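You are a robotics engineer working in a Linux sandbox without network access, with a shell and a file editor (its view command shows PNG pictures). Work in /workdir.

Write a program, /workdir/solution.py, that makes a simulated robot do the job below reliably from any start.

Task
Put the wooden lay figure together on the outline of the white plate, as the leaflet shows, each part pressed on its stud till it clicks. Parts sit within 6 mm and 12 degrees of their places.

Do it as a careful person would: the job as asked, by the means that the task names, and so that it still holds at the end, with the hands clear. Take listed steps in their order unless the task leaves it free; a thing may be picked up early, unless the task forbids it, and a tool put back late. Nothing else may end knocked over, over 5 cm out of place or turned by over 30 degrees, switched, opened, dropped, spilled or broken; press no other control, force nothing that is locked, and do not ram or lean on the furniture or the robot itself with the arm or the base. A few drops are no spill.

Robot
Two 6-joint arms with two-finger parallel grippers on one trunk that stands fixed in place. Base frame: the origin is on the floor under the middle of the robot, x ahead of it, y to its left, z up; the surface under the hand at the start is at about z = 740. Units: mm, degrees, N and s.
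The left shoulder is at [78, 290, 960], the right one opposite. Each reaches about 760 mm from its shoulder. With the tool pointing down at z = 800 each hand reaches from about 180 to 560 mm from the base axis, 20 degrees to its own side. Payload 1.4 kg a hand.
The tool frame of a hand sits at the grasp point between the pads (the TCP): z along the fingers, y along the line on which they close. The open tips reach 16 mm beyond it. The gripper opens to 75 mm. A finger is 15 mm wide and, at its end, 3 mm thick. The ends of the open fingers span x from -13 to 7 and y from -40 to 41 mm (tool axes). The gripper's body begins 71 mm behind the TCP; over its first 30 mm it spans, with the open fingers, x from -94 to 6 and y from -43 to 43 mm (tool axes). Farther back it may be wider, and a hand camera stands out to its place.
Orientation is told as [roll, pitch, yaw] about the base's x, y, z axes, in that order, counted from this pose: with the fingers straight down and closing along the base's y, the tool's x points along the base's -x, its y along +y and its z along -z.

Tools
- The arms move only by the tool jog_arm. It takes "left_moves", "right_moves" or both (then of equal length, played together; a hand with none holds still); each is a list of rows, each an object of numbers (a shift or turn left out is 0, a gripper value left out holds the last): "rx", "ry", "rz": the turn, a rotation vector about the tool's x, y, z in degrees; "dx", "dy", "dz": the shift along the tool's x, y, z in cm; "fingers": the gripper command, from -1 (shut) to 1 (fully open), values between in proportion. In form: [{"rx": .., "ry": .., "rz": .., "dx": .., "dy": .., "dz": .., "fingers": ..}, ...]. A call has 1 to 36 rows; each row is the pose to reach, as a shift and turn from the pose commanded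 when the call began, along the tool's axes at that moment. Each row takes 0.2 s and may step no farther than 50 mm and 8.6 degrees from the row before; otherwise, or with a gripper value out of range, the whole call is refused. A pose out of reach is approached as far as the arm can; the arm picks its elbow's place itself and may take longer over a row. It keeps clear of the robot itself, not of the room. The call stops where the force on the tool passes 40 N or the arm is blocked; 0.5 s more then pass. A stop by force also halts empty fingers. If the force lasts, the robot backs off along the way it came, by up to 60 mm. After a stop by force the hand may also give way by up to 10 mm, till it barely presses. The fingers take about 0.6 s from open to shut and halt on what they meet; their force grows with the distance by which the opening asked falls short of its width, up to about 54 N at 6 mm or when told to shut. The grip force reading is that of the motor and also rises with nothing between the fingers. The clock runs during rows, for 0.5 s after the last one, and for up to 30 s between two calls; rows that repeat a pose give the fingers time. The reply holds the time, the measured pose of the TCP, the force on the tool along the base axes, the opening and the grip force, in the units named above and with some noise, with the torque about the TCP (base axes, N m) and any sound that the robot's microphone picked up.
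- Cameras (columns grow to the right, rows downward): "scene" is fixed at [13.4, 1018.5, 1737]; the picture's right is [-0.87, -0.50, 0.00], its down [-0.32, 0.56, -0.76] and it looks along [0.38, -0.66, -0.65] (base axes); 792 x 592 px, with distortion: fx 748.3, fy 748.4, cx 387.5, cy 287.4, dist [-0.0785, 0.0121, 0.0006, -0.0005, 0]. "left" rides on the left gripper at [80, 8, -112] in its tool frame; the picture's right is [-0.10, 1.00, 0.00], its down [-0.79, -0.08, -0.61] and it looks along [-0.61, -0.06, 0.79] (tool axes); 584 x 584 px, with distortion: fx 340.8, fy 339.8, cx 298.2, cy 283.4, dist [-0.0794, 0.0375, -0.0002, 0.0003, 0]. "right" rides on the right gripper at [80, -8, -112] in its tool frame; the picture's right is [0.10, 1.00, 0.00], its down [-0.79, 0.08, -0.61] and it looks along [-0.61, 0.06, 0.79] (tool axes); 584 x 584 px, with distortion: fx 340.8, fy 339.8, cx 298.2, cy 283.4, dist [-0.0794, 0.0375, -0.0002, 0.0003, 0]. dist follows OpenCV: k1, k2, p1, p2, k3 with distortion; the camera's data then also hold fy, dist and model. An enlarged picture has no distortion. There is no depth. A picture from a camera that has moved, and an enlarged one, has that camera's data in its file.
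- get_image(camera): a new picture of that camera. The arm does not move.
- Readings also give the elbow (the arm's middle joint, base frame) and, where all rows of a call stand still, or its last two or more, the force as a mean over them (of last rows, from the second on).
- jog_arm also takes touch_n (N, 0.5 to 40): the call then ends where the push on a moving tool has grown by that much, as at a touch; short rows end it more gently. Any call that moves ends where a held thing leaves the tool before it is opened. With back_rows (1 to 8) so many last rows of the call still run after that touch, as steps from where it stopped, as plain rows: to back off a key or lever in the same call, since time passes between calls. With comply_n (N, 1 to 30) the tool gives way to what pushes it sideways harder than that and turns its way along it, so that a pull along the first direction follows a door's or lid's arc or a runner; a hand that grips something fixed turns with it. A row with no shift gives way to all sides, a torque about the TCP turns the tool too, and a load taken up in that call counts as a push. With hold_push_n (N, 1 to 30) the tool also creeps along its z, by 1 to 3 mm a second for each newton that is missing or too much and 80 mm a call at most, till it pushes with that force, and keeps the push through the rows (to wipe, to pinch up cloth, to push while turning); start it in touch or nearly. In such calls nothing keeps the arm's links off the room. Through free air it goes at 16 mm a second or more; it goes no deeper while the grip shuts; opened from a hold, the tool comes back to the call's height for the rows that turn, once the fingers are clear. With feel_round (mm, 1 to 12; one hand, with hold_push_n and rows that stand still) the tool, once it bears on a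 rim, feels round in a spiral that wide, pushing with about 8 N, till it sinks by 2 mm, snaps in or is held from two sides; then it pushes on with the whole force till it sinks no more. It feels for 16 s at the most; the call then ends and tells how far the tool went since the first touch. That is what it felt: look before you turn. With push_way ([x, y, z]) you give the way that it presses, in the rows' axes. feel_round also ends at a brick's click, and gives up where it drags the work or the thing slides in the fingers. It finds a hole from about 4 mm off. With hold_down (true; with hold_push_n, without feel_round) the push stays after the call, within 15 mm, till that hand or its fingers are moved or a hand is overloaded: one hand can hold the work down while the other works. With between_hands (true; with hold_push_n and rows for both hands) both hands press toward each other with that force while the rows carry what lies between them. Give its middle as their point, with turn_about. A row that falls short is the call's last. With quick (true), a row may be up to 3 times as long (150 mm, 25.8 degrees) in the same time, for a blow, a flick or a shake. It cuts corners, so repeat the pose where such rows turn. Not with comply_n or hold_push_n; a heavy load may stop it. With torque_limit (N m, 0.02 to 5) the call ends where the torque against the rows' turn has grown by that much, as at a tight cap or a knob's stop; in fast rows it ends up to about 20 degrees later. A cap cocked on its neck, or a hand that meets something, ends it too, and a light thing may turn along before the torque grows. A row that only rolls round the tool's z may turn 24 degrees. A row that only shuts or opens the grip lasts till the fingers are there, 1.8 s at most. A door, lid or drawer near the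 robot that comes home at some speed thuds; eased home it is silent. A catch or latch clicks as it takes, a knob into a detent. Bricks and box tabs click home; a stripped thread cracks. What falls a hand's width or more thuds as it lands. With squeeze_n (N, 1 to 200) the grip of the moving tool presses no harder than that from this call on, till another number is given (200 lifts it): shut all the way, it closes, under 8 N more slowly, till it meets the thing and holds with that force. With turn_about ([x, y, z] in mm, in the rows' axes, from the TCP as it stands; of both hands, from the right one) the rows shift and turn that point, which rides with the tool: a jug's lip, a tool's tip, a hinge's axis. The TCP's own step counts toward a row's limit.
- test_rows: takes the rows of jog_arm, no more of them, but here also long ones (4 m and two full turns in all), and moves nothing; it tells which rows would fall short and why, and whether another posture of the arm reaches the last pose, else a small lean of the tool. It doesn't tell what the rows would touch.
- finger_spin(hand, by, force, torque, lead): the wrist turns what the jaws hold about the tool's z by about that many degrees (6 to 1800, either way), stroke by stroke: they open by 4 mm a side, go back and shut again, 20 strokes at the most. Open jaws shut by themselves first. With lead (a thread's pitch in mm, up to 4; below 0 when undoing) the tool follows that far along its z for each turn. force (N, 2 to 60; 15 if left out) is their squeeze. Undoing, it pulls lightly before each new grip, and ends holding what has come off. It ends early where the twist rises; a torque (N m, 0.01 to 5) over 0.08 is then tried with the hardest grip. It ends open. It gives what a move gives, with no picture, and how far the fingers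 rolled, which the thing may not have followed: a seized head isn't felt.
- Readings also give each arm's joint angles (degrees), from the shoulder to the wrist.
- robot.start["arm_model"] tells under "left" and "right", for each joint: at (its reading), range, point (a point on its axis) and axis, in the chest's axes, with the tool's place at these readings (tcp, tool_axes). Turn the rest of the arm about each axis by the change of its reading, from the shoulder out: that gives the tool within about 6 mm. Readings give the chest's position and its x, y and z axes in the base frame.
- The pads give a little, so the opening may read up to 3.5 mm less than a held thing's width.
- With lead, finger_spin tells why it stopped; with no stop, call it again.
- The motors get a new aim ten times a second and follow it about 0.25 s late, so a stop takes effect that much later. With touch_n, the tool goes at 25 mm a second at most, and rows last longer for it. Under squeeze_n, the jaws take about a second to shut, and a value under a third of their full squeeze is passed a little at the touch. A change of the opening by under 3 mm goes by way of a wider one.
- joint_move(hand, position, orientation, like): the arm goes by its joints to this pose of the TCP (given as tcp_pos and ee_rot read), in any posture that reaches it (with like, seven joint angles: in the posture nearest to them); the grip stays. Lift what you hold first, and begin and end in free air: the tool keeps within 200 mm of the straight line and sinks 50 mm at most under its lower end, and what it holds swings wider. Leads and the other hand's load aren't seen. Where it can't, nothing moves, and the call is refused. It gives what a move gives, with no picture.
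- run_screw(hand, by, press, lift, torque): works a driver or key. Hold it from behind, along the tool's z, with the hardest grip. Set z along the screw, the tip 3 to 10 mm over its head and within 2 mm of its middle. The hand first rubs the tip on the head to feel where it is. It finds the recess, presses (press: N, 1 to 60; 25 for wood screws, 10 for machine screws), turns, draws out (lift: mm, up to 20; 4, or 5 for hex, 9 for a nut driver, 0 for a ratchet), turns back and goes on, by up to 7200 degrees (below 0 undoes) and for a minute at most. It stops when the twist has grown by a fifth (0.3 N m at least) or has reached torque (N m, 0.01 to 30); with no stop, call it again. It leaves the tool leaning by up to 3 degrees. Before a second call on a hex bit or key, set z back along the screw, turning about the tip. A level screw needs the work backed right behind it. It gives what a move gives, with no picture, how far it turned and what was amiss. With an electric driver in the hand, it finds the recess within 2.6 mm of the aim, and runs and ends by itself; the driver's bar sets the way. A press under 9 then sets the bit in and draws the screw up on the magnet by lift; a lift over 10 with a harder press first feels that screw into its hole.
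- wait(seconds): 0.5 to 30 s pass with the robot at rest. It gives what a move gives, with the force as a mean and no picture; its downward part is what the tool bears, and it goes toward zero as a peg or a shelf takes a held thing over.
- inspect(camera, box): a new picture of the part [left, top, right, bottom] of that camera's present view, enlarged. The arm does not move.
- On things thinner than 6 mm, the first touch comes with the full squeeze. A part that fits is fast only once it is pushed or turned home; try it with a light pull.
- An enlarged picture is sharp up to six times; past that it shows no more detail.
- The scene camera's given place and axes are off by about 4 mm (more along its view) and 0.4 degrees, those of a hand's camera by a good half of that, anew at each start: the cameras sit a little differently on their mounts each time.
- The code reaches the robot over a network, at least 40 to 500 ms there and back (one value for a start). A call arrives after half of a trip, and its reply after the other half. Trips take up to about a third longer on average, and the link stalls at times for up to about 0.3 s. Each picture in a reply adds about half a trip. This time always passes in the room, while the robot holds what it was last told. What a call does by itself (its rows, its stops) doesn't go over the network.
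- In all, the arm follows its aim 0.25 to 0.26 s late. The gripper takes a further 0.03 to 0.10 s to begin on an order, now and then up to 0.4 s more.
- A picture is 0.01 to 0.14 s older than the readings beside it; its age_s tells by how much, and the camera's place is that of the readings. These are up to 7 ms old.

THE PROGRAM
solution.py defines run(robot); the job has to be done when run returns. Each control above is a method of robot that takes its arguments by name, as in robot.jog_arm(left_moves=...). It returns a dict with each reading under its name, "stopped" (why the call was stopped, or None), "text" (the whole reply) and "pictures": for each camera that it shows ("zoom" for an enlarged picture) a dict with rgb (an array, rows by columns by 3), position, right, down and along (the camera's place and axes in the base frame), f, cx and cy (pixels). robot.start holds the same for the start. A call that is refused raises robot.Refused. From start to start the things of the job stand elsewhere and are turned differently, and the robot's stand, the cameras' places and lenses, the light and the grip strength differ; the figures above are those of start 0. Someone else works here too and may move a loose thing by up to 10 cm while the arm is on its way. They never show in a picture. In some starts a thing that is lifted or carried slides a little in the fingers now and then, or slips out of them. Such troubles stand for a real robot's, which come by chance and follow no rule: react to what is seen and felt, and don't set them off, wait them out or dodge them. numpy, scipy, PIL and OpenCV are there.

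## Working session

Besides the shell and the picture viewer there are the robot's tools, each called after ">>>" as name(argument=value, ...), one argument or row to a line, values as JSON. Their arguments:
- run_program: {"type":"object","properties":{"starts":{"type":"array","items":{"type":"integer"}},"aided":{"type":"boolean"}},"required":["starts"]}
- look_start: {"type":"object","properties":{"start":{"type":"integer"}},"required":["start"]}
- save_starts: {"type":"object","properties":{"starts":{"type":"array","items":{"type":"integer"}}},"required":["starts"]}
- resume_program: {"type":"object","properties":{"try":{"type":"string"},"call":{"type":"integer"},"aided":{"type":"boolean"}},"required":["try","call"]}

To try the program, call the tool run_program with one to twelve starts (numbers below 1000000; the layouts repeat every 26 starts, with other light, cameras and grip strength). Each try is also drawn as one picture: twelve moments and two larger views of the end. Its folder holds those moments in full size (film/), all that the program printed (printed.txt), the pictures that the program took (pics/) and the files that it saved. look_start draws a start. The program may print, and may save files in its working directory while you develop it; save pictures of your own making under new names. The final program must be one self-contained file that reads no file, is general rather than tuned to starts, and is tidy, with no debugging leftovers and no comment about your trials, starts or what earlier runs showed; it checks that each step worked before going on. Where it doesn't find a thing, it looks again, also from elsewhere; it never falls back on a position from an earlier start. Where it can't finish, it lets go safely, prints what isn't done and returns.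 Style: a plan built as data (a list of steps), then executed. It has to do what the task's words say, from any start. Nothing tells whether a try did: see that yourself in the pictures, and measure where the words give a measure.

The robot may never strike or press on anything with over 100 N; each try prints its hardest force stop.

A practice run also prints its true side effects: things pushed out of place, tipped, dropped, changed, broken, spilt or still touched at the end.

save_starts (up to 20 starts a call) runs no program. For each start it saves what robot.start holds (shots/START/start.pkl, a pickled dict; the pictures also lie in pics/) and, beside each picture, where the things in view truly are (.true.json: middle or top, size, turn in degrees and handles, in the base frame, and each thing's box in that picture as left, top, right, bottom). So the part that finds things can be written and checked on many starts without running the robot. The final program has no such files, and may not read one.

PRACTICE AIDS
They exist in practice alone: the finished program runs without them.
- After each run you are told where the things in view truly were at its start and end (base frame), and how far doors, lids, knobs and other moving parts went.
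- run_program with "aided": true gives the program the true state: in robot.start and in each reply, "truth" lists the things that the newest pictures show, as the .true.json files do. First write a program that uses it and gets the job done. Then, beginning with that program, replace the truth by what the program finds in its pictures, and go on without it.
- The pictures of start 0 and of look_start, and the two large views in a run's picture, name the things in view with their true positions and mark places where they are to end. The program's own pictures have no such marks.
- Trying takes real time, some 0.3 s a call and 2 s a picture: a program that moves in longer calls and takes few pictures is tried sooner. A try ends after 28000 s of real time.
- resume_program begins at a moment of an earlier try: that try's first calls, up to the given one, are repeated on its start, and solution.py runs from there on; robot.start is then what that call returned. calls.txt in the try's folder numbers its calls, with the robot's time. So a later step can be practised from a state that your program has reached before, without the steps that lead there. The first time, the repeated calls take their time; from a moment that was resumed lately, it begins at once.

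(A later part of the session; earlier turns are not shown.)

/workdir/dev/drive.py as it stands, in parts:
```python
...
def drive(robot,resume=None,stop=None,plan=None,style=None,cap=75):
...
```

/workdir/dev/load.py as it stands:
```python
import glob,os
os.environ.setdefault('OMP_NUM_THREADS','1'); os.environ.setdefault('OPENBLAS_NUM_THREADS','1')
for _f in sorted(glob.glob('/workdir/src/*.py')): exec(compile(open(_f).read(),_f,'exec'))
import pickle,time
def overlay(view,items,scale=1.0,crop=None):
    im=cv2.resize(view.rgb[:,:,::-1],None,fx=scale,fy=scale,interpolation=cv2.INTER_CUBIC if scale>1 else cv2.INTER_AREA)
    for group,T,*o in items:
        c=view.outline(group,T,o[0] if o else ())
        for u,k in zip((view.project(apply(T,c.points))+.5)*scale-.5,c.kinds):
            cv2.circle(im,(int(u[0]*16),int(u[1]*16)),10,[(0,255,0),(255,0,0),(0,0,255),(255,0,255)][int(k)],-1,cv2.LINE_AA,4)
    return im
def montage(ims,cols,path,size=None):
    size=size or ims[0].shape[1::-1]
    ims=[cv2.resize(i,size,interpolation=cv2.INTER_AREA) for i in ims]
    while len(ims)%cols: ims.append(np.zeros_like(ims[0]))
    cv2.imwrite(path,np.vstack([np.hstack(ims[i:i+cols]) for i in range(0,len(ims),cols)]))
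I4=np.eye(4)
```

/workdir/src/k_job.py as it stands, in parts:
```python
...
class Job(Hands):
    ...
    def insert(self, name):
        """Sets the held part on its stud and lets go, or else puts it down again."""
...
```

```bash
cd /workdir; cat > solution.py <<'E'
import sys; sys.path.insert(0,'/workdir/dev')
from drive import *
def run(robot): drive(robot,cap=75)
E
cp -r src tmp/src_028; cat dev/aid.py | head -40; cat dev/brief.py; df -h /workdir | tail -1; du -sh runs
```

```text
from load import *
np.set_printoptions(linewidth=200,suppress=True,precision=1)
def truth_pose(t):
    name={'red handbag':'red bag'}.get(t['name'],t['name']); p=PARTS[name]
    c=p.corners@p.seat[:3,:3].T; mid=(c.min(0)+c.max(0))/2
    R=turn(Z*t['yaw']); return name,pose(R@p.seat[:3,:3],np.array(t['centre'])-R@mid)
def truths(r): return {{'red handbag':'red bag'}.get(t['name'],t['name']):t for t in r.get('truth',[])}
class Spy:
    "wraps the robot: logs stops and sounds, keeps the truth and the last picture"
    def __init__(s,robot): s.r=robot; s.start=robot.start; s.Refused=robot.Refused; s.truth=truths(robot.start); s.n=0; s.t=robot.start.get('t',0)
    def __getattr__(s,k):
        f=getattr(s.r,k)
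        def call(**a):
            try: r=f(**a)
            except s.Refused as e: print('   !! call',s.n,'REFUSED',e); raise
            s.n+=1; s.last=r; s.t=r.get('t',s.t)
            s.fresh=truths(r); s.truth.update(s.fresh)
            odd=[l for l in r['text'].split('\n') if l.startswith(('heard','stopped')) or 'reach' in l]
            if odd: print('   !! call',s.n,'t',s.t,[o[:400] for o in odd])
            return r
        return call
import sys,re
# compact story of a log
for path in sys.argv[1:]:
    out=[]; print('==',path)
    for l in open(path+'/log.txt'):
        l=l.rstrip().replace('wooden ','').replace('pale ','p.').replace('dark ','d.').replace('upper arm','uarm')
        m=re.match(r"\[(\d+) +(\d+)\] (.*)",l); n=m and m.group(1); t=m.group(3).strip() if m else l.strip()
        if t.startswith('STEP'): out.append('|%s %s'%(n,re.sub(r"STEP \d+ |assemble |[\[\]']","",t).strip()+':'))
        elif t.startswith('!!'):
            c=re.match(r"!! call (\d+)",t).group(1); w=re.findall(r'snap|pop|thud|left the tool|\d+ N|out of reach|blocked',t); out.append('S' if w==['snap'] else '<%s@%s>'%('+'.join(w),c))
        elif t.startswith('inserted'): out.append('i' if 'True' in t else 'INSFAIL@'+n)
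        elif t.startswith('pressed'): out.append('p'+t[t.find('style')+6]+('' if ' new ' in t else '('+re.sub(r' (left|right) style.*','',t[8:])+')'))
        elif t.startswith('plan'): out.append(('R' if ' right at' in t else 'L')+('*' if 'staged' in t else ''))
        elif re.match('SETBACK|SLID|SEARCH|HANDOVER|UNLOAD|TURN|Traceback',t): out.append('{%s %s}'%(n,t[:52]))
    print(' '.join(out))
/dev/vda        252G  5.1G   77G   7% /
3.5G	runs
```

>>> run_program(
  starts=[13,14,15,16,17,18,19,20,21,22],
)

```text
start 13: the program ran to its end; ended at 1693 s after 1024 calls; force stops 0; side effects: none; picture: runs/028_start13/film.png
truly, at the start (base frame, mm): wooden pelvis middle [605.0, -428.0, 759.0], turned -39.0 degrees; wooden waist middle [700.0, -372.0, 749.0], turned -62.0 degrees; wooden chest middle [612.0, 310.0, 760.0], turned -179.0 degrees; wooden neck middle [684.0, 447.0, 749.0], turned -141.0 degrees; wooden head middle [497.0, 451.0, 755.0], turned 31.0 degrees; pale thigh middle [402.0, 206.0, 759.0], turned -171.0 degrees; pale shin middle [402.0, 86.0, 758.0], turned -177.0 degrees; pale foot middle [752.0, 298.0, 748.0], turned -116.0 degrees; pale upper arm middle [402.0, 265.0, 758.0], turned -144.0 degrees; pale forearm middle [357.0, 18.0, 757.0], turned 150.0 degrees; pale hand middle [402.0, 145.0, 757.0], turned 180.0 degrees; dark thigh middle [377.0, -122.0, 759.0], turned -156.0 degrees; dark shin middle [402.0, -284.0, 758.0], turned -173.0 degrees; dark foot middle [410.0, -45.0, 757.0], turned 164.0 degrees; dark upper arm middle [599.0, -332.0, 758.0], turned 115.0 degrees; dark forearm middle [356.0, -376.0, 757.0], turned -21.0 degrees
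truly, at the end (base frame, mm): wooden pelvis middle [581.0, 6.0, 768.0], turned -91.0 degrees; wooden waist middle [581.0, 51.0, 768.0], turned -88.0 degrees; wooden chest middle [582.0, 101.0, 769.0], turned -90.0 degrees; wooden neck middle [581.0, 148.0, 766.0], turned -87.0 degrees; wooden head middle [577.0, 183.0, 769.0], turned -90.0 degrees; pale thigh middle [557.0, -62.0, 768.0], turned -89.0 degrees; pale shin middle [549.0, -144.0, 767.0], turned -89.0 degrees; pale foot middle [542.0, -200.0, 766.0], turned -89.0 degrees; pale upper arm middle [526.0, 90.0, 767.0], turned -89.0 degrees; pale forearm middle [511.0, 38.0, 766.0], turned -90.0 degrees; pale hand middle [513.0, -10.0, 766.0], turned -88.0 degrees; dark thigh middle [612.0, -61.0, 768.0], turned -89.0 degrees; dark shin middle [621.0, -140.0, 767.0], turned -90.0 degrees; dark foot middle [621.0, -196.0, 766.0], turned -89.0 degrees; dark upper arm middle [641.0, 92.0, 767.0], turned -89.0 degrees; dark forearm middle [652.0, 42.0, 766.0], turned -89.0 degrees
step 23 placed 18 open 0 snaps 19 pops 1 off 1.5 mm 2.7 deg calls 1024 real 1915 cpu 216 mem 298 | 129 the pale forearm slipped out of the fingers | 155 the left arm was stopped on its way | 164 the pale hand slipped out of the fingers | 271 the wooden waist doesn't show in the hand | 362 the wooden chest slipped out of the fingers

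start 14: the program ran to its end; ended at 908 s after 558 calls; force stops 0; side effects: none; picture: runs/028_start14/film.png
truly, at the start (base frame, mm): wooden pelvis middle [639.0, -366.0, 759.0], turned 101.0 degrees; wooden waist middle [740.0, -353.0, 755.0], turned 76.0 degrees; wooden chest middle [730.0, 255.0, 760.0], turned 95.0 degrees; wooden neck middle [371.0, 126.0, 748.0], turned 66.0 degrees; wooden head middle [499.0, 359.0, 760.0], turned -92.0 degrees; pale thigh middle [606.0, 445.0, 750.0], turned 122.0 degrees; pale shin middle [452.0, 36.0, 758.0], turned -177.0 degrees; pale foot middle [447.0, 385.0, 757.0], turned -76.0 degrees; pale upper arm middle [379.0, 271.0, 754.0], turned -29.0 degrees; pale forearm middle [387.0, -70.0, 756.0], turned 127.0 degrees; pale hand middle [452.0, 95.0, 757.0], turned 180.0 degrees; dark thigh middle [452.0, -216.0, 759.0], turned 162.0 degrees; dark shin middle [439.0, -326.0, 758.0], turned -65.0 degrees; dark foot middle [460.0, -95.0, 757.0], turned 164.0 degrees; dark upper arm middle [452.0, -155.0, 758.0], turned 141.0 degrees; dark forearm middle [419.0, -428.0, 757.0], turned 151.0 degrees
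truly, at the end (base frame, mm): wooden pelvis middle [628.0, -43.0, 768.0], turned -89.0 degrees; wooden waist middle [788.0, -338.0, 749.0], turned 11.0 degrees; wooden chest middle [730.0, 255.0, 760.0], turned 95.0 degrees; wooden neck middle [507.0, 271.0, 757.0], turned 18.0 degrees; wooden head middle [499.0, 359.0, 760.0], turned -92.0 degrees; pale thigh middle [606.0, 445.0, 750.0], turned 122.0 degrees; pale shin middle [455.0, -486.0, 758.0], turned -177.0 degrees; pale foot middle [447.0, 385.0, 757.0], turned -76.0 degrees; pale upper arm middle [379.0, 271.0, 754.0], turned -29.0 degrees; pale forearm middle [488.0, -567.0, 748.0], turned 40.0 degrees; pale hand middle [422.0, 477.0, 748.0], turned 112.0 degrees; dark thigh middle [522.0, -382.0, 759.0], turned 71.0 degrees; dark shin middle [419.0, -569.0, 749.0], turned -106.0 degrees; dark foot middle [439.0, -360.0, 757.0], turned -106.0 degrees; dark upper arm middle [540.0, 457.0, 749.0], turned 73.0 degrees; dark forearm middle [419.0, -428.0, 757.0], turned 151.0 degrees
step 4 placed 1 open 0 snaps 1 pops 0 off 0.2 mm 0.5 deg calls 558 real 1089 cpu 96 mem 231 | 311 the wooden waist doesn't show clearly | 389 the wooden waist doesn't show clearly | 467 the wooden waist doesn't show clearly | 545 the wooden waist doesn't show clearly | GAVE UP

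start 15: the program ran to its end; ended at 1237 s after 748 calls; force stops 0; side effects: none; picture: runs/028_start15/film.png
truly, at the start (base frame, mm): wooden pelvis middle [540.0, -354.0, 759.0], turned -80.0 degrees; wooden waist middle [643.0, -472.0, 758.0], turned 5.0 degrees; wooden chest middle [700.0, 311.0, 760.0], turned -22.0 degrees; wooden neck middle [529.0, 303.0, 757.0], turned -140.0 degrees; wooden head middle [588.0, 358.0, 760.0], turned -95.0 degrees; pale thigh middle [452.0, 156.0, 759.0], turned -171.0 degrees; pale shin middle [370.0, 322.0, 748.0], turned 92.0 degrees; pale foot middle [370.0, 217.0, 748.0], turned 136.0 degrees; pale forearm middle [469.0, -28.0, 757.0], turned -4.0 degrees; pale hand middle [366.0, 120.0, 748.0], turned -75.0 degrees; dark thigh middle [452.0, -216.0, 759.0], turned 162.0 degrees; dark shin middle [415.0, -491.0, 758.0], turned -85.0 degrees; dark foot middle [361.0, -371.0, 748.0], turned 47.0 degrees; dark upper arm middle [452.0, -155.0, 758.0], turned 141.0 degrees; dark forearm middle [702.0, -375.0, 757.0], turned -31.0 degrees; dark hand middle [436.0, -299.0, 757.0], turned -146.0 degrees
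truly, at the end (base frame, mm): wooden pelvis middle [631.0, -44.0, 768.0], turned -90.0 degrees; wooden waist middle [632.0, 1.0, 768.0], turned -90.0 degrees; wooden chest middle [633.0, 51.0, 769.0], turned -89.0 degrees; wooden neck middle [632.0, 98.0, 766.0], turned -90.0 degrees; wooden head middle [628.0, 133.0, 769.0], turned -88.0 degrees; pale thigh middle [607.0, -113.0, 768.0], turned -90.0 degrees; pale shin middle [370.0, 322.0, 748.0], turned 92.0 degrees; pale foot middle [370.0, 217.0, 748.0], turned 136.0 degrees; pale upper arm middle [543.0, 230.0, 758.0], turned -78.0 degrees; pale forearm middle [400.0, -371.0, 757.0], turned 63.0 degrees; pale hand middle [453.0, 259.0, 757.0], turned 68.0 degrees; dark thigh middle [663.0, -110.0, 768.0], turned -89.0 degrees; dark shin middle [673.0, -190.0, 767.0], turned -89.0 degrees; dark foot middle [361.0, -371.0, 748.0], turned 47.0 degrees; dark upper arm middle [382.0, 447.0, 749.0], turned -106.0 degrees; dark forearm middle [702.0, -375.0, 757.0], turned -31.0 degrees
step 11 placed 8 open 0 snaps 9 pops 1 off 0.8 mm 1.5 deg calls 748 real 1553 cpu 246 mem 289 | 246 the dark foot is not to be found | 335 the dark thigh slipped out of the fingers | 735 there is no way to grasp the pale shin | 735 there is no way to grasp the pale shin | 735 there is no way to grasp the pale shin | 735 there is no way to grasp the pale shin | GAVE UP

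start 16: the program ran to its end; ended at 1541 s after 983 calls; force stops 0; side effects: none; picture: runs/028_start16/film.png
truly, at the start (base frame, mm): wooden pelvis middle [643.0, -381.0, 757.0], turned 80.0 degrees; wooden waist middle [370.0, -451.0, 758.0], turned 169.0 degrees; wooden chest middle [662.0, 287.0, 755.0], turned 93.0 degrees; wooden neck middle [429.0, 383.0, 757.0], turned -75.0 degrees; wooden head middle [515.0, 420.0, 760.0], turned 120.0 degrees; pale thigh middle [478.0, 495.0, 750.0], turned -179.0 degrees; pale shin middle [352.0, 86.0, 758.0], turned -177.0 degrees; pale foot middle [469.0, 319.0, 757.0], turned 128.0 degrees; pale upper arm middle [364.0, 242.0, 758.0], turned 94.0 degrees; pale forearm middle [267.0, 62.0, 748.0], turned 76.0 degrees; pale hand middle [352.0, 145.0, 757.0], turned 180.0 degrees; dark thigh middle [352.0, -166.0, 759.0], turned 162.0 degrees; dark shin middle [352.0, -284.0, 758.0], turned -173.0 degrees; dark foot middle [394.0, 7.0, 757.0], turned -66.0 degrees; dark upper arm middle [352.0, -105.0, 758.0], turned 141.0 degrees; dark forearm middle [437.0, -378.0, 757.0], turned 68.0 degrees
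truly, at the end (base frame, mm): wooden pelvis middle [527.0, 4.0, 768.0], turned -90.0 degrees; wooden waist middle [528.0, 50.0, 768.0], turned -90.0 degrees; wooden chest middle [530.0, 100.0, 769.0], turned -91.0 degrees; wooden neck middle [530.0, 147.0, 766.0], turned -90.0 degrees; wooden head middle [526.0, 181.0, 769.0], turned -90.0 degrees; pale thigh middle [502.0, -64.0, 768.0], turned -90.0 degrees; pale shin middle [494.0, -145.0, 767.0], turned -90.0 degrees; pale foot middle [485.0, -201.0, 766.0], turned -92.0 degrees; pale upper arm middle [473.0, 89.0, 767.0], turned -91.0 degrees; pale forearm middle [457.0, 37.0, 766.0], turned -90.0 degrees; pale hand middle [459.0, -11.0, 766.0], turned -89.0 degrees; dark thigh middle [558.0, -62.0, 768.0], turned -90.0 degrees; dark shin middle [566.0, -142.0, 767.0], turned -91.0 degrees; dark foot middle [565.0, -198.0, 766.0], turned -90.0 degrees; dark upper arm middle [588.0, 89.0, 767.0], turned -90.0 degrees; dark forearm middle [599.0, 40.0, 766.0], turned -90.0 degrees
step 23 placed 18 open 0 snaps 19 pops 1 off 1.2 mm 2.1 deg calls 983 real 1855 cpu 146 mem 259 | 114 the pale shin slipped out of the fingers

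start 17: the program ran to its end; ended at 1416 s after 920 calls; force stops 0; side effects: none; picture: runs/028_start17/film.png
truly, at the start (base frame, mm): wooden pelvis middle [695.0, -349.0, 759.0], turned -75.0 degrees; wooden waist middle [398.0, -366.0, 758.0], turned -132.0 degrees; wooden chest middle [687.0, 305.0, 760.0], turned -151.0 degrees; wooden neck middle [489.0, 189.0, 757.0], turned -133.0 degrees; wooden head middle [461.0, 415.0, 760.0], turned -8.0 degrees; pale thigh middle [641.0, 454.0, 754.0], turned -160.0 degrees; pale shin middle [452.0, 86.0, 758.0], turned -177.0 degrees; pale foot middle [456.0, 352.0, 757.0], turned -131.0 degrees; pale upper arm middle [452.0, 265.0, 758.0], turned -144.0 degrees; pale forearm middle [452.0, 25.0, 757.0], turned 176.0 degrees; pale hand middle [452.0, 145.0, 757.0], turned -180.0 degrees; dark thigh middle [452.0, -166.0, 759.0], turned 162.0 degrees; dark shin middle [562.0, -313.0, 758.0], turned -18.0 degrees; dark foot middle [425.0, -20.0, 757.0], turned 171.0 degrees; dark upper arm middle [452.0, -105.0, 758.0], turned 141.0 degrees; dark forearm middle [483.0, -430.0, 757.0], turned -72.0 degrees
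truly, at the end (base frame, mm): wooden pelvis middle [627.0, 9.0, 768.0], turned -89.0 degrees; wooden waist middle [628.0, 55.0, 768.0], turned -90.0 degrees; wooden chest middle [628.0, 105.0, 769.0], turned -88.0 degrees; wooden neck middle [627.0, 151.0, 766.0], turned -88.0 degrees; wooden head middle [623.0, 186.0, 769.0], turned -90.0 degrees; pale thigh middle [604.0, -59.0, 768.0], turned -89.0 degrees; pale shin middle [597.0, -141.0, 767.0], turned -89.0 degrees; pale foot middle [589.0, -197.0, 766.0], turned -90.0 degrees; pale upper arm middle [572.0, 92.0, 767.0], turned -89.0 degrees; pale forearm middle [557.0, 40.0, 766.0], turned -89.0 degrees; pale hand middle [560.0, -8.0, 766.0], turned -87.0 degrees; dark thigh middle [659.0, -57.0, 768.0], turned -89.0 degrees; dark shin middle [668.0, -137.0, 767.0], turned -89.0 degrees; dark foot middle [669.0, -193.0, 766.0], turned -89.0 degrees; dark upper arm middle [686.0, 96.0, 767.0], turned -89.0 degrees; dark forearm middle [697.0, 47.0, 766.0], turned -90.0 degrees
step 23 placed 18 open 0 snaps 19 pops 1 off 3.4 mm 2.3 deg calls 920 real 1716 cpu 108 mem 285

start 18: the program ran to its end; ended at 2382 s after 1465 calls; force stops 0; side effects: figure pale thigh on the floor; figure dark arm on the floor; picture: runs/028_start18/film.png
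truly, at the start (base frame, mm): wooden pelvis middle [500.0, -291.0, 759.0], turned -148.0 degrees; wooden waist middle [512.0, -210.0, 758.0], turned -177.0 degrees; wooden chest middle [703.0, 400.0, 757.0], turned 94.0 degrees; wooden neck middle [426.0, 497.0, 757.0], turned 0.0 degrees; wooden head middle [524.0, 487.0, 760.0], turned 18.0 degrees; pale thigh middle [346.0, 330.0, 759.0], turned 91.0 degrees; pale shin middle [327.0, 180.0, 753.0], turned 80.0 degrees; pale foot middle [649.0, 500.0, 757.0], turned -143.0 degrees; pale upper arm middle [418.0, 414.0, 758.0], turned -126.0 degrees; pale forearm middle [402.0, 125.0, 757.0], turned 176.0 degrees; pale hand middle [402.0, 245.0, 757.0], turned -180.0 degrees; dark thigh middle [402.0, -65.0, 759.0], turned 162.0 degrees; dark shin middle [675.0, -246.0, 758.0], turned -109.0 degrees; dark foot middle [331.0, 24.0, 748.0], turned 104.0 degrees; dark upper arm middle [418.0, -162.0, 758.0], turned 125.0 degrees; dark forearm middle [331.0, -215.0, 754.0], turned 73.0 degrees
truly, at the end (base frame, mm): wooden pelvis middle [582.0, 101.0, 768.0], turned -90.0 degrees; wooden waist middle [583.0, 146.0, 768.0], turned -91.0 degrees; wooden chest middle [585.0, 196.0, 769.0], turned -90.0 degrees; wooden neck middle [584.0, 243.0, 766.0], turned -89.0 degrees; wooden head middle [581.0, 278.0, 769.0], turned -90.0 degrees; pale thigh middle [273.0, 233.0, 10.0], turned -58.0 degrees; pale shin middle [426.0, 651.0, 749.0], turned -42.0 degrees; pale foot middle [649.0, 500.0, 757.0], turned -143.0 degrees; pale upper arm middle [478.0, 396.0, 758.0], turned -135.0 degrees; pale forearm middle [306.0, 607.0, 748.0], turned 131.0 degrees; pale hand middle [305.0, 483.0, 748.0], turned -40.0 degrees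; dark thigh middle [612.0, 34.0, 768.0], turned -91.0 degrees; dark shin middle [675.0, -246.0, 758.0], turned -109.0 degrees; dark foot middle [152.0, -108.0, 54.0], turned 42.0 degrees; dark upper arm middle [419.0, 141.0, 8.0], turned 74.0 degrees; dark forearm middle [331.0, -215.0, 754.0], turned 73.0 degrees
step 9 placed 6 open 0 snaps 7 pops 1 off 0.9 mm 0.8 deg calls 1465 real 2922 cpu 629 mem 319 | 273 the dark upper arm is not to be found | 483 the dark foot is not to be found | 543 a place is out of the left arm's reach | 977 the pale thigh is not to be found | 1133 the pale thigh is not to be found | 1290 the pale thigh is not to be found | 1452 the pale thigh is not to be found | GAVE UP

start 19: the program ran to its end; ended at 1659 s after 1029 calls; force stops 0; side effects: none; picture: runs/028_start19/film.png
truly, at the start (base frame, mm): wooden pelvis middle [666.0, -227.0, 759.0], turned -12.0 degrees; wooden waist middle [429.0, -303.0, 758.0], turned -9.0 degrees; wooden chest middle [569.0, 605.0, 751.0], turned 110.0 degrees; wooden neck middle [397.0, 181.0, 757.0], turned -54.0 degrees; wooden head middle [403.0, 483.0, 760.0], turned -88.0 degrees; pale thigh middle [402.0, 306.0, 759.0], turned -171.0 degrees; pale shin middle [566.0, 455.0, 758.0], turned 144.0 degrees; pale foot middle [760.0, 402.0, 748.0], turned -62.0 degrees; pale upper arm middle [326.0, 439.0, 749.0], turned -53.0 degrees; pale forearm middle [321.0, -81.0, 748.0], turned -82.0 degrees; pale hand middle [309.0, 322.0, 748.0], turned 91.0 degrees; dark thigh middle [402.0, -65.0, 759.0], turned 162.0 degrees; dark shin middle [402.0, -184.0, 758.0], turned -173.0 degrees; dark foot middle [389.0, 68.0, 757.0], turned 174.0 degrees; dark upper arm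 middle [402.0, -5.0, 758.0], turned 141.0 degrees; dark forearm middle [546.0, -375.0, 753.0], turned 123.0 degrees
truly, at the end (base frame, mm): wooden pelvis middle [582.0, 100.0, 768.0], turned -90.0 degrees; wooden waist middle [583.0, 145.0, 768.0], turned -90.0 degrees; wooden chest middle [584.0, 195.0, 769.0], turned -90.0 degrees; wooden neck middle [584.0, 242.0, 766.0], turned -88.0 degrees; wooden head middle [580.0, 277.0, 769.0], turned -89.0 degrees; pale thigh middle [558.0, 32.0, 768.0], turned -89.0 degrees; pale shin middle [550.0, -50.0, 767.0], turned -89.0 degrees; pale foot middle [543.0, -106.0, 766.0], turned -89.0 degrees; pale upper arm middle [528.0, 185.0, 767.0], turned -90.0 degrees; pale forearm middle [512.0, 133.0, 766.0], turned -90.0 degrees; pale hand middle [514.0, 85.0, 766.0], turned -89.0 degrees; dark thigh middle [613.0, 34.0, 768.0], turned -90.0 degrees; dark shin middle [622.0, -46.0, 767.0], turned -90.0 degrees; dark foot middle [621.0, -102.0, 766.0], turned -89.0 degrees; dark upper arm middle [643.0, 185.0, 767.0], turned -89.0 degrees; dark forearm middle [653.0, 136.0, 766.0], turned -91.0 degrees
step 23 placed 18 open 0 snaps 19 pops 1 off 2.7 mm 2.1 deg calls 1029 real 1843 cpu 123 mem 272 | 684 the pale foot can't be passed to the other hand

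start 20: the program ran to its end; ended at 1452 s after 873 calls; force stops 0; side effects: none; picture: runs/028_start20/film.png
truly, at the start (base frame, mm): wooden pelvis middle [562.0, -325.0, 759.0], turned -90.0 degrees; wooden waist middle [386.0, -502.0, 749.0], turned -98.0 degrees; wooden chest middle [591.0, 295.0, 760.0], turned 71.0 degrees; wooden neck middle [558.0, 455.0, 748.0], turned 18.0 degrees; wooden head middle [486.0, 403.0, 760.0], turned -11.0 degrees; pale thigh middle [283.0, 385.0, 756.0], turned 81.0 degrees; pale shin middle [352.0, 86.0, 758.0], turned -176.0 degrees; pale foot middle [414.0, 334.0, 757.0], turned -79.0 degrees; pale upper arm middle [340.0, 228.0, 758.0], turned -156.0 degrees; pale forearm middle [347.0, 13.0, 757.0], turned 20.0 degrees; pale hand middle [352.0, 145.0, 757.0], turned -180.0 degrees; dark thigh middle [462.0, -310.0, 759.0], turned -21.0 degrees; dark shin middle [754.0, -272.0, 749.0], turned 72.0 degrees; dark foot middle [360.0, -45.0, 757.0], turned 164.0 degrees; dark upper arm middle [352.0, -105.0, 758.0], turned 141.0 degrees; dark forearm middle [354.0, -302.0, 757.0], turned 135.0 degrees
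truly, at the end (base frame, mm): wooden pelvis middle [529.0, 9.0, 768.0], turned -90.0 degrees; wooden waist middle [530.0, 54.0, 768.0], turned -89.0 degrees; wooden chest middle [531.0, 104.0, 769.0], turned -89.0 degrees; wooden neck middle [529.0, 151.0, 766.0], turned -90.0 degrees; wooden head middle [526.0, 186.0, 769.0], turned -89.0 degrees; pale thigh middle [506.0, -59.0, 768.0], turned -88.0 degrees; pale shin middle [306.0, -562.0, 749.0], turned 94.0 degrees; pale foot middle [415.0, 334.0, 757.0], turned -79.0 degrees; pale upper arm middle [325.0, 491.0, 749.0], turned -31.0 degrees; pale forearm middle [491.0, 509.0, 748.0], turned -26.0 degrees; pale hand middle [358.0, 364.0, 757.0], turned -89.0 degrees; dark thigh middle [561.0, -57.0, 768.0], turned -89.0 degrees; dark shin middle [762.0, -276.0, 749.0], turned 81.0 degrees; dark foot middle [442.0, -521.0, 748.0], turned 29.0 degrees; dark upper arm middle [375.0, 530.0, 749.0], turned 97.0 degrees; dark forearm middle [355.0, -302.0, 757.0], turned 135.0 degrees
step 10 placed 7 open 0 snaps 8 pops 1 off 0.5 mm 1.4 deg calls 873 real 1573 cpu 185 mem 254 | 629 the dark shin doesn't show clearly | 707 the dark shin doesn't show clearly | 785 the dark shin doesn't show clearly | 863 the dark shin doesn't show clearly | GAVE UP

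start 21: the program ran to its end; ended at 1344 s after 897 calls; force stops 0; side effects: none; picture: runs/028_start21/film.png
truly, at the start (base frame, mm): wooden pelvis middle [613.0, -265.0, 759.0], turned 107.0 degrees; wooden waist middle [553.0, -380.0, 752.0], turned -76.0 degrees; wooden chest middle [614.0, 473.0, 760.0], turned -88.0 degrees; wooden neck middle [431.0, 441.0, 757.0], turned 178.0 degrees; wooden head middle [535.0, 562.0, 751.0], turned -151.0 degrees; pale thigh middle [386.0, 319.0, 759.0], turned 115.0 degrees; pale shin middle [346.0, 479.0, 758.0], turned -32.0 degrees; pale foot middle [434.0, 509.0, 757.0], turned -47.0 degrees; pale upper arm middle [485.0, 384.0, 758.0], turned 92.0 degrees; pale forearm middle [568.0, 370.0, 757.0], turned 47.0 degrees; pale hand middle [402.0, 245.0, 757.0], turned -180.0 degrees; dark thigh middle [402.0, -65.0, 759.0], turned 162.0 degrees; dark shin middle [405.0, -346.0, 758.0], turned -13.0 degrees; dark foot middle [349.0, 72.0, 757.0], turned -36.0 degrees; dark upper arm middle [402.0, -5.0, 758.0], turned 141.0 degrees; dark forearm middle [386.0, -238.0, 757.0], turned 121.0 degrees
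truly, at the end (base frame, mm): wooden pelvis middle [579.0, 100.0, 768.0], turned -90.0 degrees; wooden waist middle [580.0, 146.0, 768.0], turned -91.0 degrees; wooden chest middle [583.0, 196.0, 769.0], turned -91.0 degrees; wooden neck middle [583.0, 243.0, 766.0], turned -89.0 degrees; wooden head middle [580.0, 278.0, 769.0], turned -90.0 degrees; pale thigh middle [554.0, 33.0, 768.0], turned -91.0 degrees; pale shin middle [544.0, -49.0, 767.0], turned -90.0 degrees; pale foot middle [536.0, -105.0, 766.0], turned -91.0 degrees; pale upper arm middle [526.0, 186.0, 767.0], turned -91.0 degrees; pale forearm middle [509.0, 134.0, 766.0], turned -91.0 degrees; pale hand middle [511.0, 86.0, 766.0], turned -90.0 degrees; dark thigh middle [609.0, 34.0, 768.0], turned -91.0 degrees; dark shin middle [616.0, -46.0, 767.0], turned -91.0 degrees; dark foot middle [615.0, -102.0, 766.0], turned -90.0 degrees; dark upper arm middle [641.0, 185.0, 767.0], turned -91.0 degrees; dark forearm middle [651.0, 135.0, 766.0], turned -90.0 degrees
step 23 placed 18 open 0 snaps 19 pops 1 off 1.3 mm 2.3 deg calls 897 real 1621 cpu 87 mem 247

start 22: the program ran to its end; ended at 1442 s after 844 calls; force stops 1, the hardest at 40 N; side effects: none; picture: runs/028_start22/film.png
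truly, at the start (base frame, mm): wooden pelvis middle [371.0, -496.0, 759.0], turned -18.0 degrees; wooden waist middle [484.0, -334.0, 758.0], turned 151.0 degrees; wooden chest middle [455.0, 317.0, 760.0], turned -11.0 degrees; wooden neck middle [684.0, 216.0, 748.0], turned 146.0 degrees; wooden head middle [564.0, 347.0, 760.0], turned -16.0 degrees; pale thigh middle [650.0, 274.0, 757.0], turned 7.0 degrees; pale shin middle [352.0, 36.0, 758.0], turned -177.0 degrees; pale foot middle [504.0, 408.0, 748.0], turned -162.0 degrees; pale upper arm middle [280.0, 316.0, 749.0], turned -60.0 degrees; pale forearm middle [352.0, -25.0, 757.0], turned 176.0 degrees; pale hand middle [352.0, 95.0, 757.0], turned -180.0 degrees; dark thigh middle [352.0, -216.0, 759.0], turned 162.0 degrees; dark shin middle [324.0, -366.0, 758.0], turned -30.0 degrees; dark foot middle [360.0, -95.0, 757.0], turned 164.0 degrees; dark upper arm middle [352.0, -155.0, 758.0], turned 141.0 degrees; dark forearm middle [641.0, -417.0, 755.0], turned -21.0 degrees
truly, at the end (base frame, mm): wooden pelvis middle [530.0, -44.0, 768.0], turned -89.0 degrees; wooden waist middle [530.0, 1.0, 768.0], turned -88.0 degrees; wooden chest middle [531.0, 51.0, 769.0], turned -89.0 degrees; wooden neck middle [530.0, 98.0, 766.0], turned -88.0 degrees; wooden head middle [526.0, 133.0, 769.0], turned -88.0 degrees; pale thigh middle [508.0, -113.0, 768.0], turned -88.0 degrees; pale shin middle [501.0, -194.0, 767.0], turned -89.0 degrees; pale foot middle [494.0, -251.0, 766.0], turned -89.0 degrees; pale upper arm middle [475.0, 39.0, 767.0], turned -88.0 degrees; pale forearm middle [460.0, -13.0, 766.0], turned -89.0 degrees; pale hand middle [463.0, -61.0, 766.0], turned -89.0 degrees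; dark thigh middle [563.0, -110.0, 768.0], turned -88.0 degrees; dark shin middle [573.0, -189.0, 767.0], turned -88.0 degrees; dark foot middle [574.0, -245.0, 766.0], turned -89.0 degrees; dark upper arm middle [590.0, 42.0, 767.0], turned -88.0 degrees; dark forearm middle [601.0, -7.0, 766.0], turned -89.0 degrees
step 23 placed 18 open 0 snaps 19 pops 1 off 1.2 mm 2.1 deg calls 844 real 1658 cpu 115 mem 258
```

```bash
cd /workdir; python dev/brief.py runs/028_start{14,15,18,20} | cut -c1-3500
```

```text
== runs/028_start14
|0 look_round: |63 clear_the_way: R* R* L* R* R* R* L* L* |176 pull_plate: |191 pelvis: R* R i S p1 |233 waist: {241 SEARCH waist [ 756. -341.  755.]} {246 SLID waist [ 738. -351.  755.] to [ 753. -350.  751.} {254 SEARCH waist [ 753. -330.  751.]} {259 SLID waist [ 753. -350.  751.] to [ 749. -333.  751.} {267 SEARCH waist [ 749. -353.  751.]} {272 SLID waist [ 749. -333.  751.] to [ 753. -348.  750.} {280 SEARCH waist [ 753. -328.  750.]} {285 SLID waist [ 753. -348.  750.] to [ 750. -333.  751.} {293 SEARCH waist [ 760. -350.  751.]} {298 SLID waist [ 750. -333.  751.] to [ 762. -346.  751.} {306 SEARCH waist [ 762. -326.  751.]} {311 SLID waist [ 762. -346.  751.] to [ 761. -337.  751.} {311 SETBACK the waist doesn't show clearly} {319 SEARCH waist [ 761. -317.  751.]} {324 SLID waist [ 761. -337.  751.] to [ 758. -323.  751.} {332 SEARCH waist [ 758. -343.  751.]} {337 SLID waist [ 758. -323.  751.] to [ 758. -341.  751.} {345 SEARCH waist [ 758. -321.  751.]} {350 SLID waist [ 758. -341.  751.] to [ 758. -328.  751.} {358 SEARCH waist [ 758. -348.  751.]} {363 SLID waist [ 758. -328.  751.] to [ 762. -344.  751.} {371 SEARCH waist [ 762. -324.  751.]} {376 SLID waist [ 762. -344.  751.] to [ 761. -330.  751.} {384 SEARCH waist [ 761. -350.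  751.]} {389 SLID waist [ 761. -330.  751.] to [ 767. -348.  752.} {389 SETBACK the waist doesn't show clearly} {397 SEARCH waist [ 767. -328.  752.]} {402 SLID waist [ 767. -348.  752.] to [ 768. -335.  751.} {410 SEARCH waist [ 768. -315.  751.]} {415 SLID waist [ 768. -335.  751.] to [ 767. -322.  752.} {423 SEARCH waist [ 767. -342.  752.]} {428 SLID waist [ 767. -322.  752.] to [ 768. -340.  752.} {436 SEARCH waist [ 768. -320.  752.]} {441 SLID waist [ 768. -340.  752.] to [ 768. -326.  752.} {449 SEARCH waist [ 768. -346.  752.]} {454 SLID waist [ 768. -326.  752.] to [ 772. -346.  751.} {462 SEARCH waist [ 772. -326.  751.]} {467 SLID waist [ 772. -346.  751.] to [ 774. -332.  751.} {467 SETBACK the waist doesn't show clearly} {475 SEARCH waist [ 774. -352.  751.]} {480 SLID waist [ 774. -332.  751.] to [ 776. -346.  752.} {488 SEARCH waist [ 776. -326.  752.]} {493 SLID waist [ 776. -346.  752.] to [ 778. -332.  752.} {501 SEARCH waist [ 778. -352.  752.]} {506 SLID waist [ 778. -332.  752.] to [ 781. -346.  752.} {514 SEARCH waist [ 781. -326.  752.]} {519 SLID waist [ 781. -346.  752.] to [ 780. -334.  752.} {527 SEARCH waist [ 780. -354.  752.]} {532 SLID waist [ 780. -334.  752.] to [ 780. -349.  752.} {540 SEARCH waist [ 780. -329.  752.]} {545 SLID waist [ 780. -349.  752.] to [ 785. -338.  752.} {545 SETBACK the waist doesn't show clearly}
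== runs/028_start15
|0 look_round: {65 SEARCH p.shin [623. -55. 758.]} {84 SEARCH d.foot [623. -55. 758.]} {246 SETBACK the d.foot is not to be found} {246 SEARCH p.foot [623. -55. 758.]} {270 SEARCH p.hand [623. -55. 758.]} |308 clear_the_way: R* R* {330 SEARCH d.thigh [ 483. -453.  749.]} <left the tool@331> {335 SETBACK the d.thigh slipped out of the fingers} L* {338 SEARCH d.uarm [ 446. -158.  759.]} L* R* R* L* |402 pull_plate: |418 pelvis: R i S p1 |447 waist: R* L i S p1 |494 chest: L* R i <snap+pop@539> p1 S p1(waist) |553 neck: L* L i S p1 |598 head: L INSFAIL@613 L i S p1 |652 d.thigh: R i S p1 |681 p.thigh: R S i |703 d.shin: R i S p1 |735 p.shin: {735 SETBACK there is no way to grasp the p.shin} {735 SETBACK there is no way to grasp the p.shin} {735 SETBACK there is no way to grasp the p.shin} {735 SETBACK there is no way to grasp the p.shin}
== runs/028_start18
|0 look_round: |64 clear_the_way: R* <thud+thud@79> {81 SEARCH d.uarm [301. 106. 758.]} {273 SETBACK the d.uarm is not to be found} L* L* <thud@297> {299 SEARCH d.foot [301. -41. 757.]} {483 SETBACK the d.foot is not to be found} L* L* L* L* <thud+thud@538> {540 SEARCH p.thigh [283. 232. 759.]} {543 SETBACK a place is out of the left arm's reach} |543 pull_plate: |558 pelvis: R i S p1 |590 waist: R i S p1 |628 chest: L* L i <pop+snap@667> p1 S p1(waist) |681 neck: L i S p1 |716 head: L i S p1 |751 d.thigh: {751 SEARCH d.thigh [463. 107. 758.]} L i S p1 |829 p.thigh: {829 SEARCH p.thigh [464. 106. 758.]} {977 SETBACK the p.thigh is not to be found} {977 SEARCH p.thigh [463. 107. 758.]} {1133 SETBACK the p.thigh is not to be found} {1133 SEARCH p.thigh [463. 107. 758.]} {1290 SETBACK the p.thigh is not to be found} {1290 SEARCH p.thigh [463. 107. 758.]} {1452 SETBACK the p.thigh is not to be found}
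== runs/028_start20
|0 look_round: {65 SEARCH d.shin [533.   7. 758.]} |181 clear_the_way: L* R* L* R* L* L* |265 pull_plate: |279 pelvis: R i S p1 |315 waist: R* L S i |350 chest: L i <pop+snap@378> p1 S p1(waist) |394 neck: L i S p1 |424 head: L i S p1 |457 d.thigh: R i S p1 |504 p.thigh: L* {507 SEARCH p.thigh [293. 394. 752.]} L L i S p1 |550 d.shin: {559 SEARCH d.shin [ 687. -267.  752.]} {564 SLID d.shin [ 757. -267.  752.] to [ 756. -267.  750} {572 SEARCH d.shin [ 686. -267.  750.]} {577 SLID d.shin [ 756. -267.  750.] to [ 759. -268.  750} {585 SEARCH d.shin [ 689. -268.  750.]} {590 SLID d.shin [ 759. -268.  750.] to [ 760. -268.  751} {598 SEARCH d.shin [ 690. -268.  751.]} {603 SLID d.shin [ 760. -268.  751.] to [ 760. -268.  751} {611 SEARCH d.shin [ 690. -268.  751.]} {616 SLID d.shin [ 760. -268.  751.] to [ 760. -268.  750} {624 SEARCH d.shin [ 690. -268.  750.]} {629 SLID d.shin [ 760. -268.  750.] to [ 760. -268.  751} {629 SETBACK the d.shin doesn't show clearly} {637 SEARCH d.shin [ 690. -268.  751.]} {642 SLID d.shin [ 760. -268.  751.] to [ 760. -268.  751} {650 SEARCH d.shin [ 690. -268.  751.]} {655 SLID d.shin [ 760. -268.  751.] to [ 761. -269.  751} {663 SEARCH d.shin [ 691. -269.  751.]} {668 SLID d.shin [ 761. -269.  751.] to [ 761. -268.  750} {676 SEARCH d.shin [ 691. -268.  750.]} {681 SLID d.shin [ 761. -268.  750.] to [ 762. -268.  751} {689 SEARCH d.shin [ 692. -268.  751.]} {694 SLID d.shin [ 762. -268.  751.] to [ 762. -268.  751} {702 SEARCH d.shin [ 692. -268.  751.]} {707 SLID d.shin [ 762. -268.  751.] to [ 764. -268.  751} {707 SETBACK the d.shin doesn't show clearly} {715 SEARCH d.shin [ 694. -268.  751.]} {720 SLID d.shin [ 764. -268.  751.] to [ 764. -269.  750} {728 SEARCH d.shin [ 704. -304.  750.]} {733 SLID d.shin [ 764. -269.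  750.] to [ 765. -268.  752} {741 SEARCH d.shin [ 704. -303.  752.]} {746 SLID d.shin [ 765. -268.  752.] to [ 765. -268.  751} {754 SEARCH d.shin [ 704. -303.  751.]} {759 SLID d.shin [ 765. -268.  751.] to [ 765. -268.  751} {767 SEARCH d.shin [ 704. -303.  751.]} {772 SLID d.shin [ 765. -268.  751.] to [ 764. -268.  751} {780 SEARCH d.shin [ 704. -303.  751.]} {785 SLID d.shin [ 764. -268.  751.] to [ 765. -268.  751} {785 SETBACK the d.shin doesn't show clearly} {793 SEARCH d.shin [ 705. -303.  751.]} {798 SLID d.shin [ 765. -268.  751.] to [ 765. -268.  752} {806 SEARCH d.shin [ 705. -303.  752.]} {811 SLID d.shin [ 765. -268.  752.] to [ 766. -268.  752} {819 SEARCH d.shin [ 705. -303.  752.]} {824 SLID d.shin [ 766. -268.  752.] to [ 767. -267.  751} {832 SEARCH d.shin [ 706. -302.  751.]} {837 SLID d.shin [ 767. -267.  751.] to [ 766. -268.  751} {845 SEARCH d.shin [ 731. -329.  751.]} {850 SLID d.shin [ 766. -268.  751.] to [ 765. -269.  752} {858 SEARCH d.shin [ 730. -330.  752.]} {863 SLID d.shin [ 765. -269.  752.] to [ 766. -271.  751} {863 SETBACK the d.shin doesn't show clearly}
```

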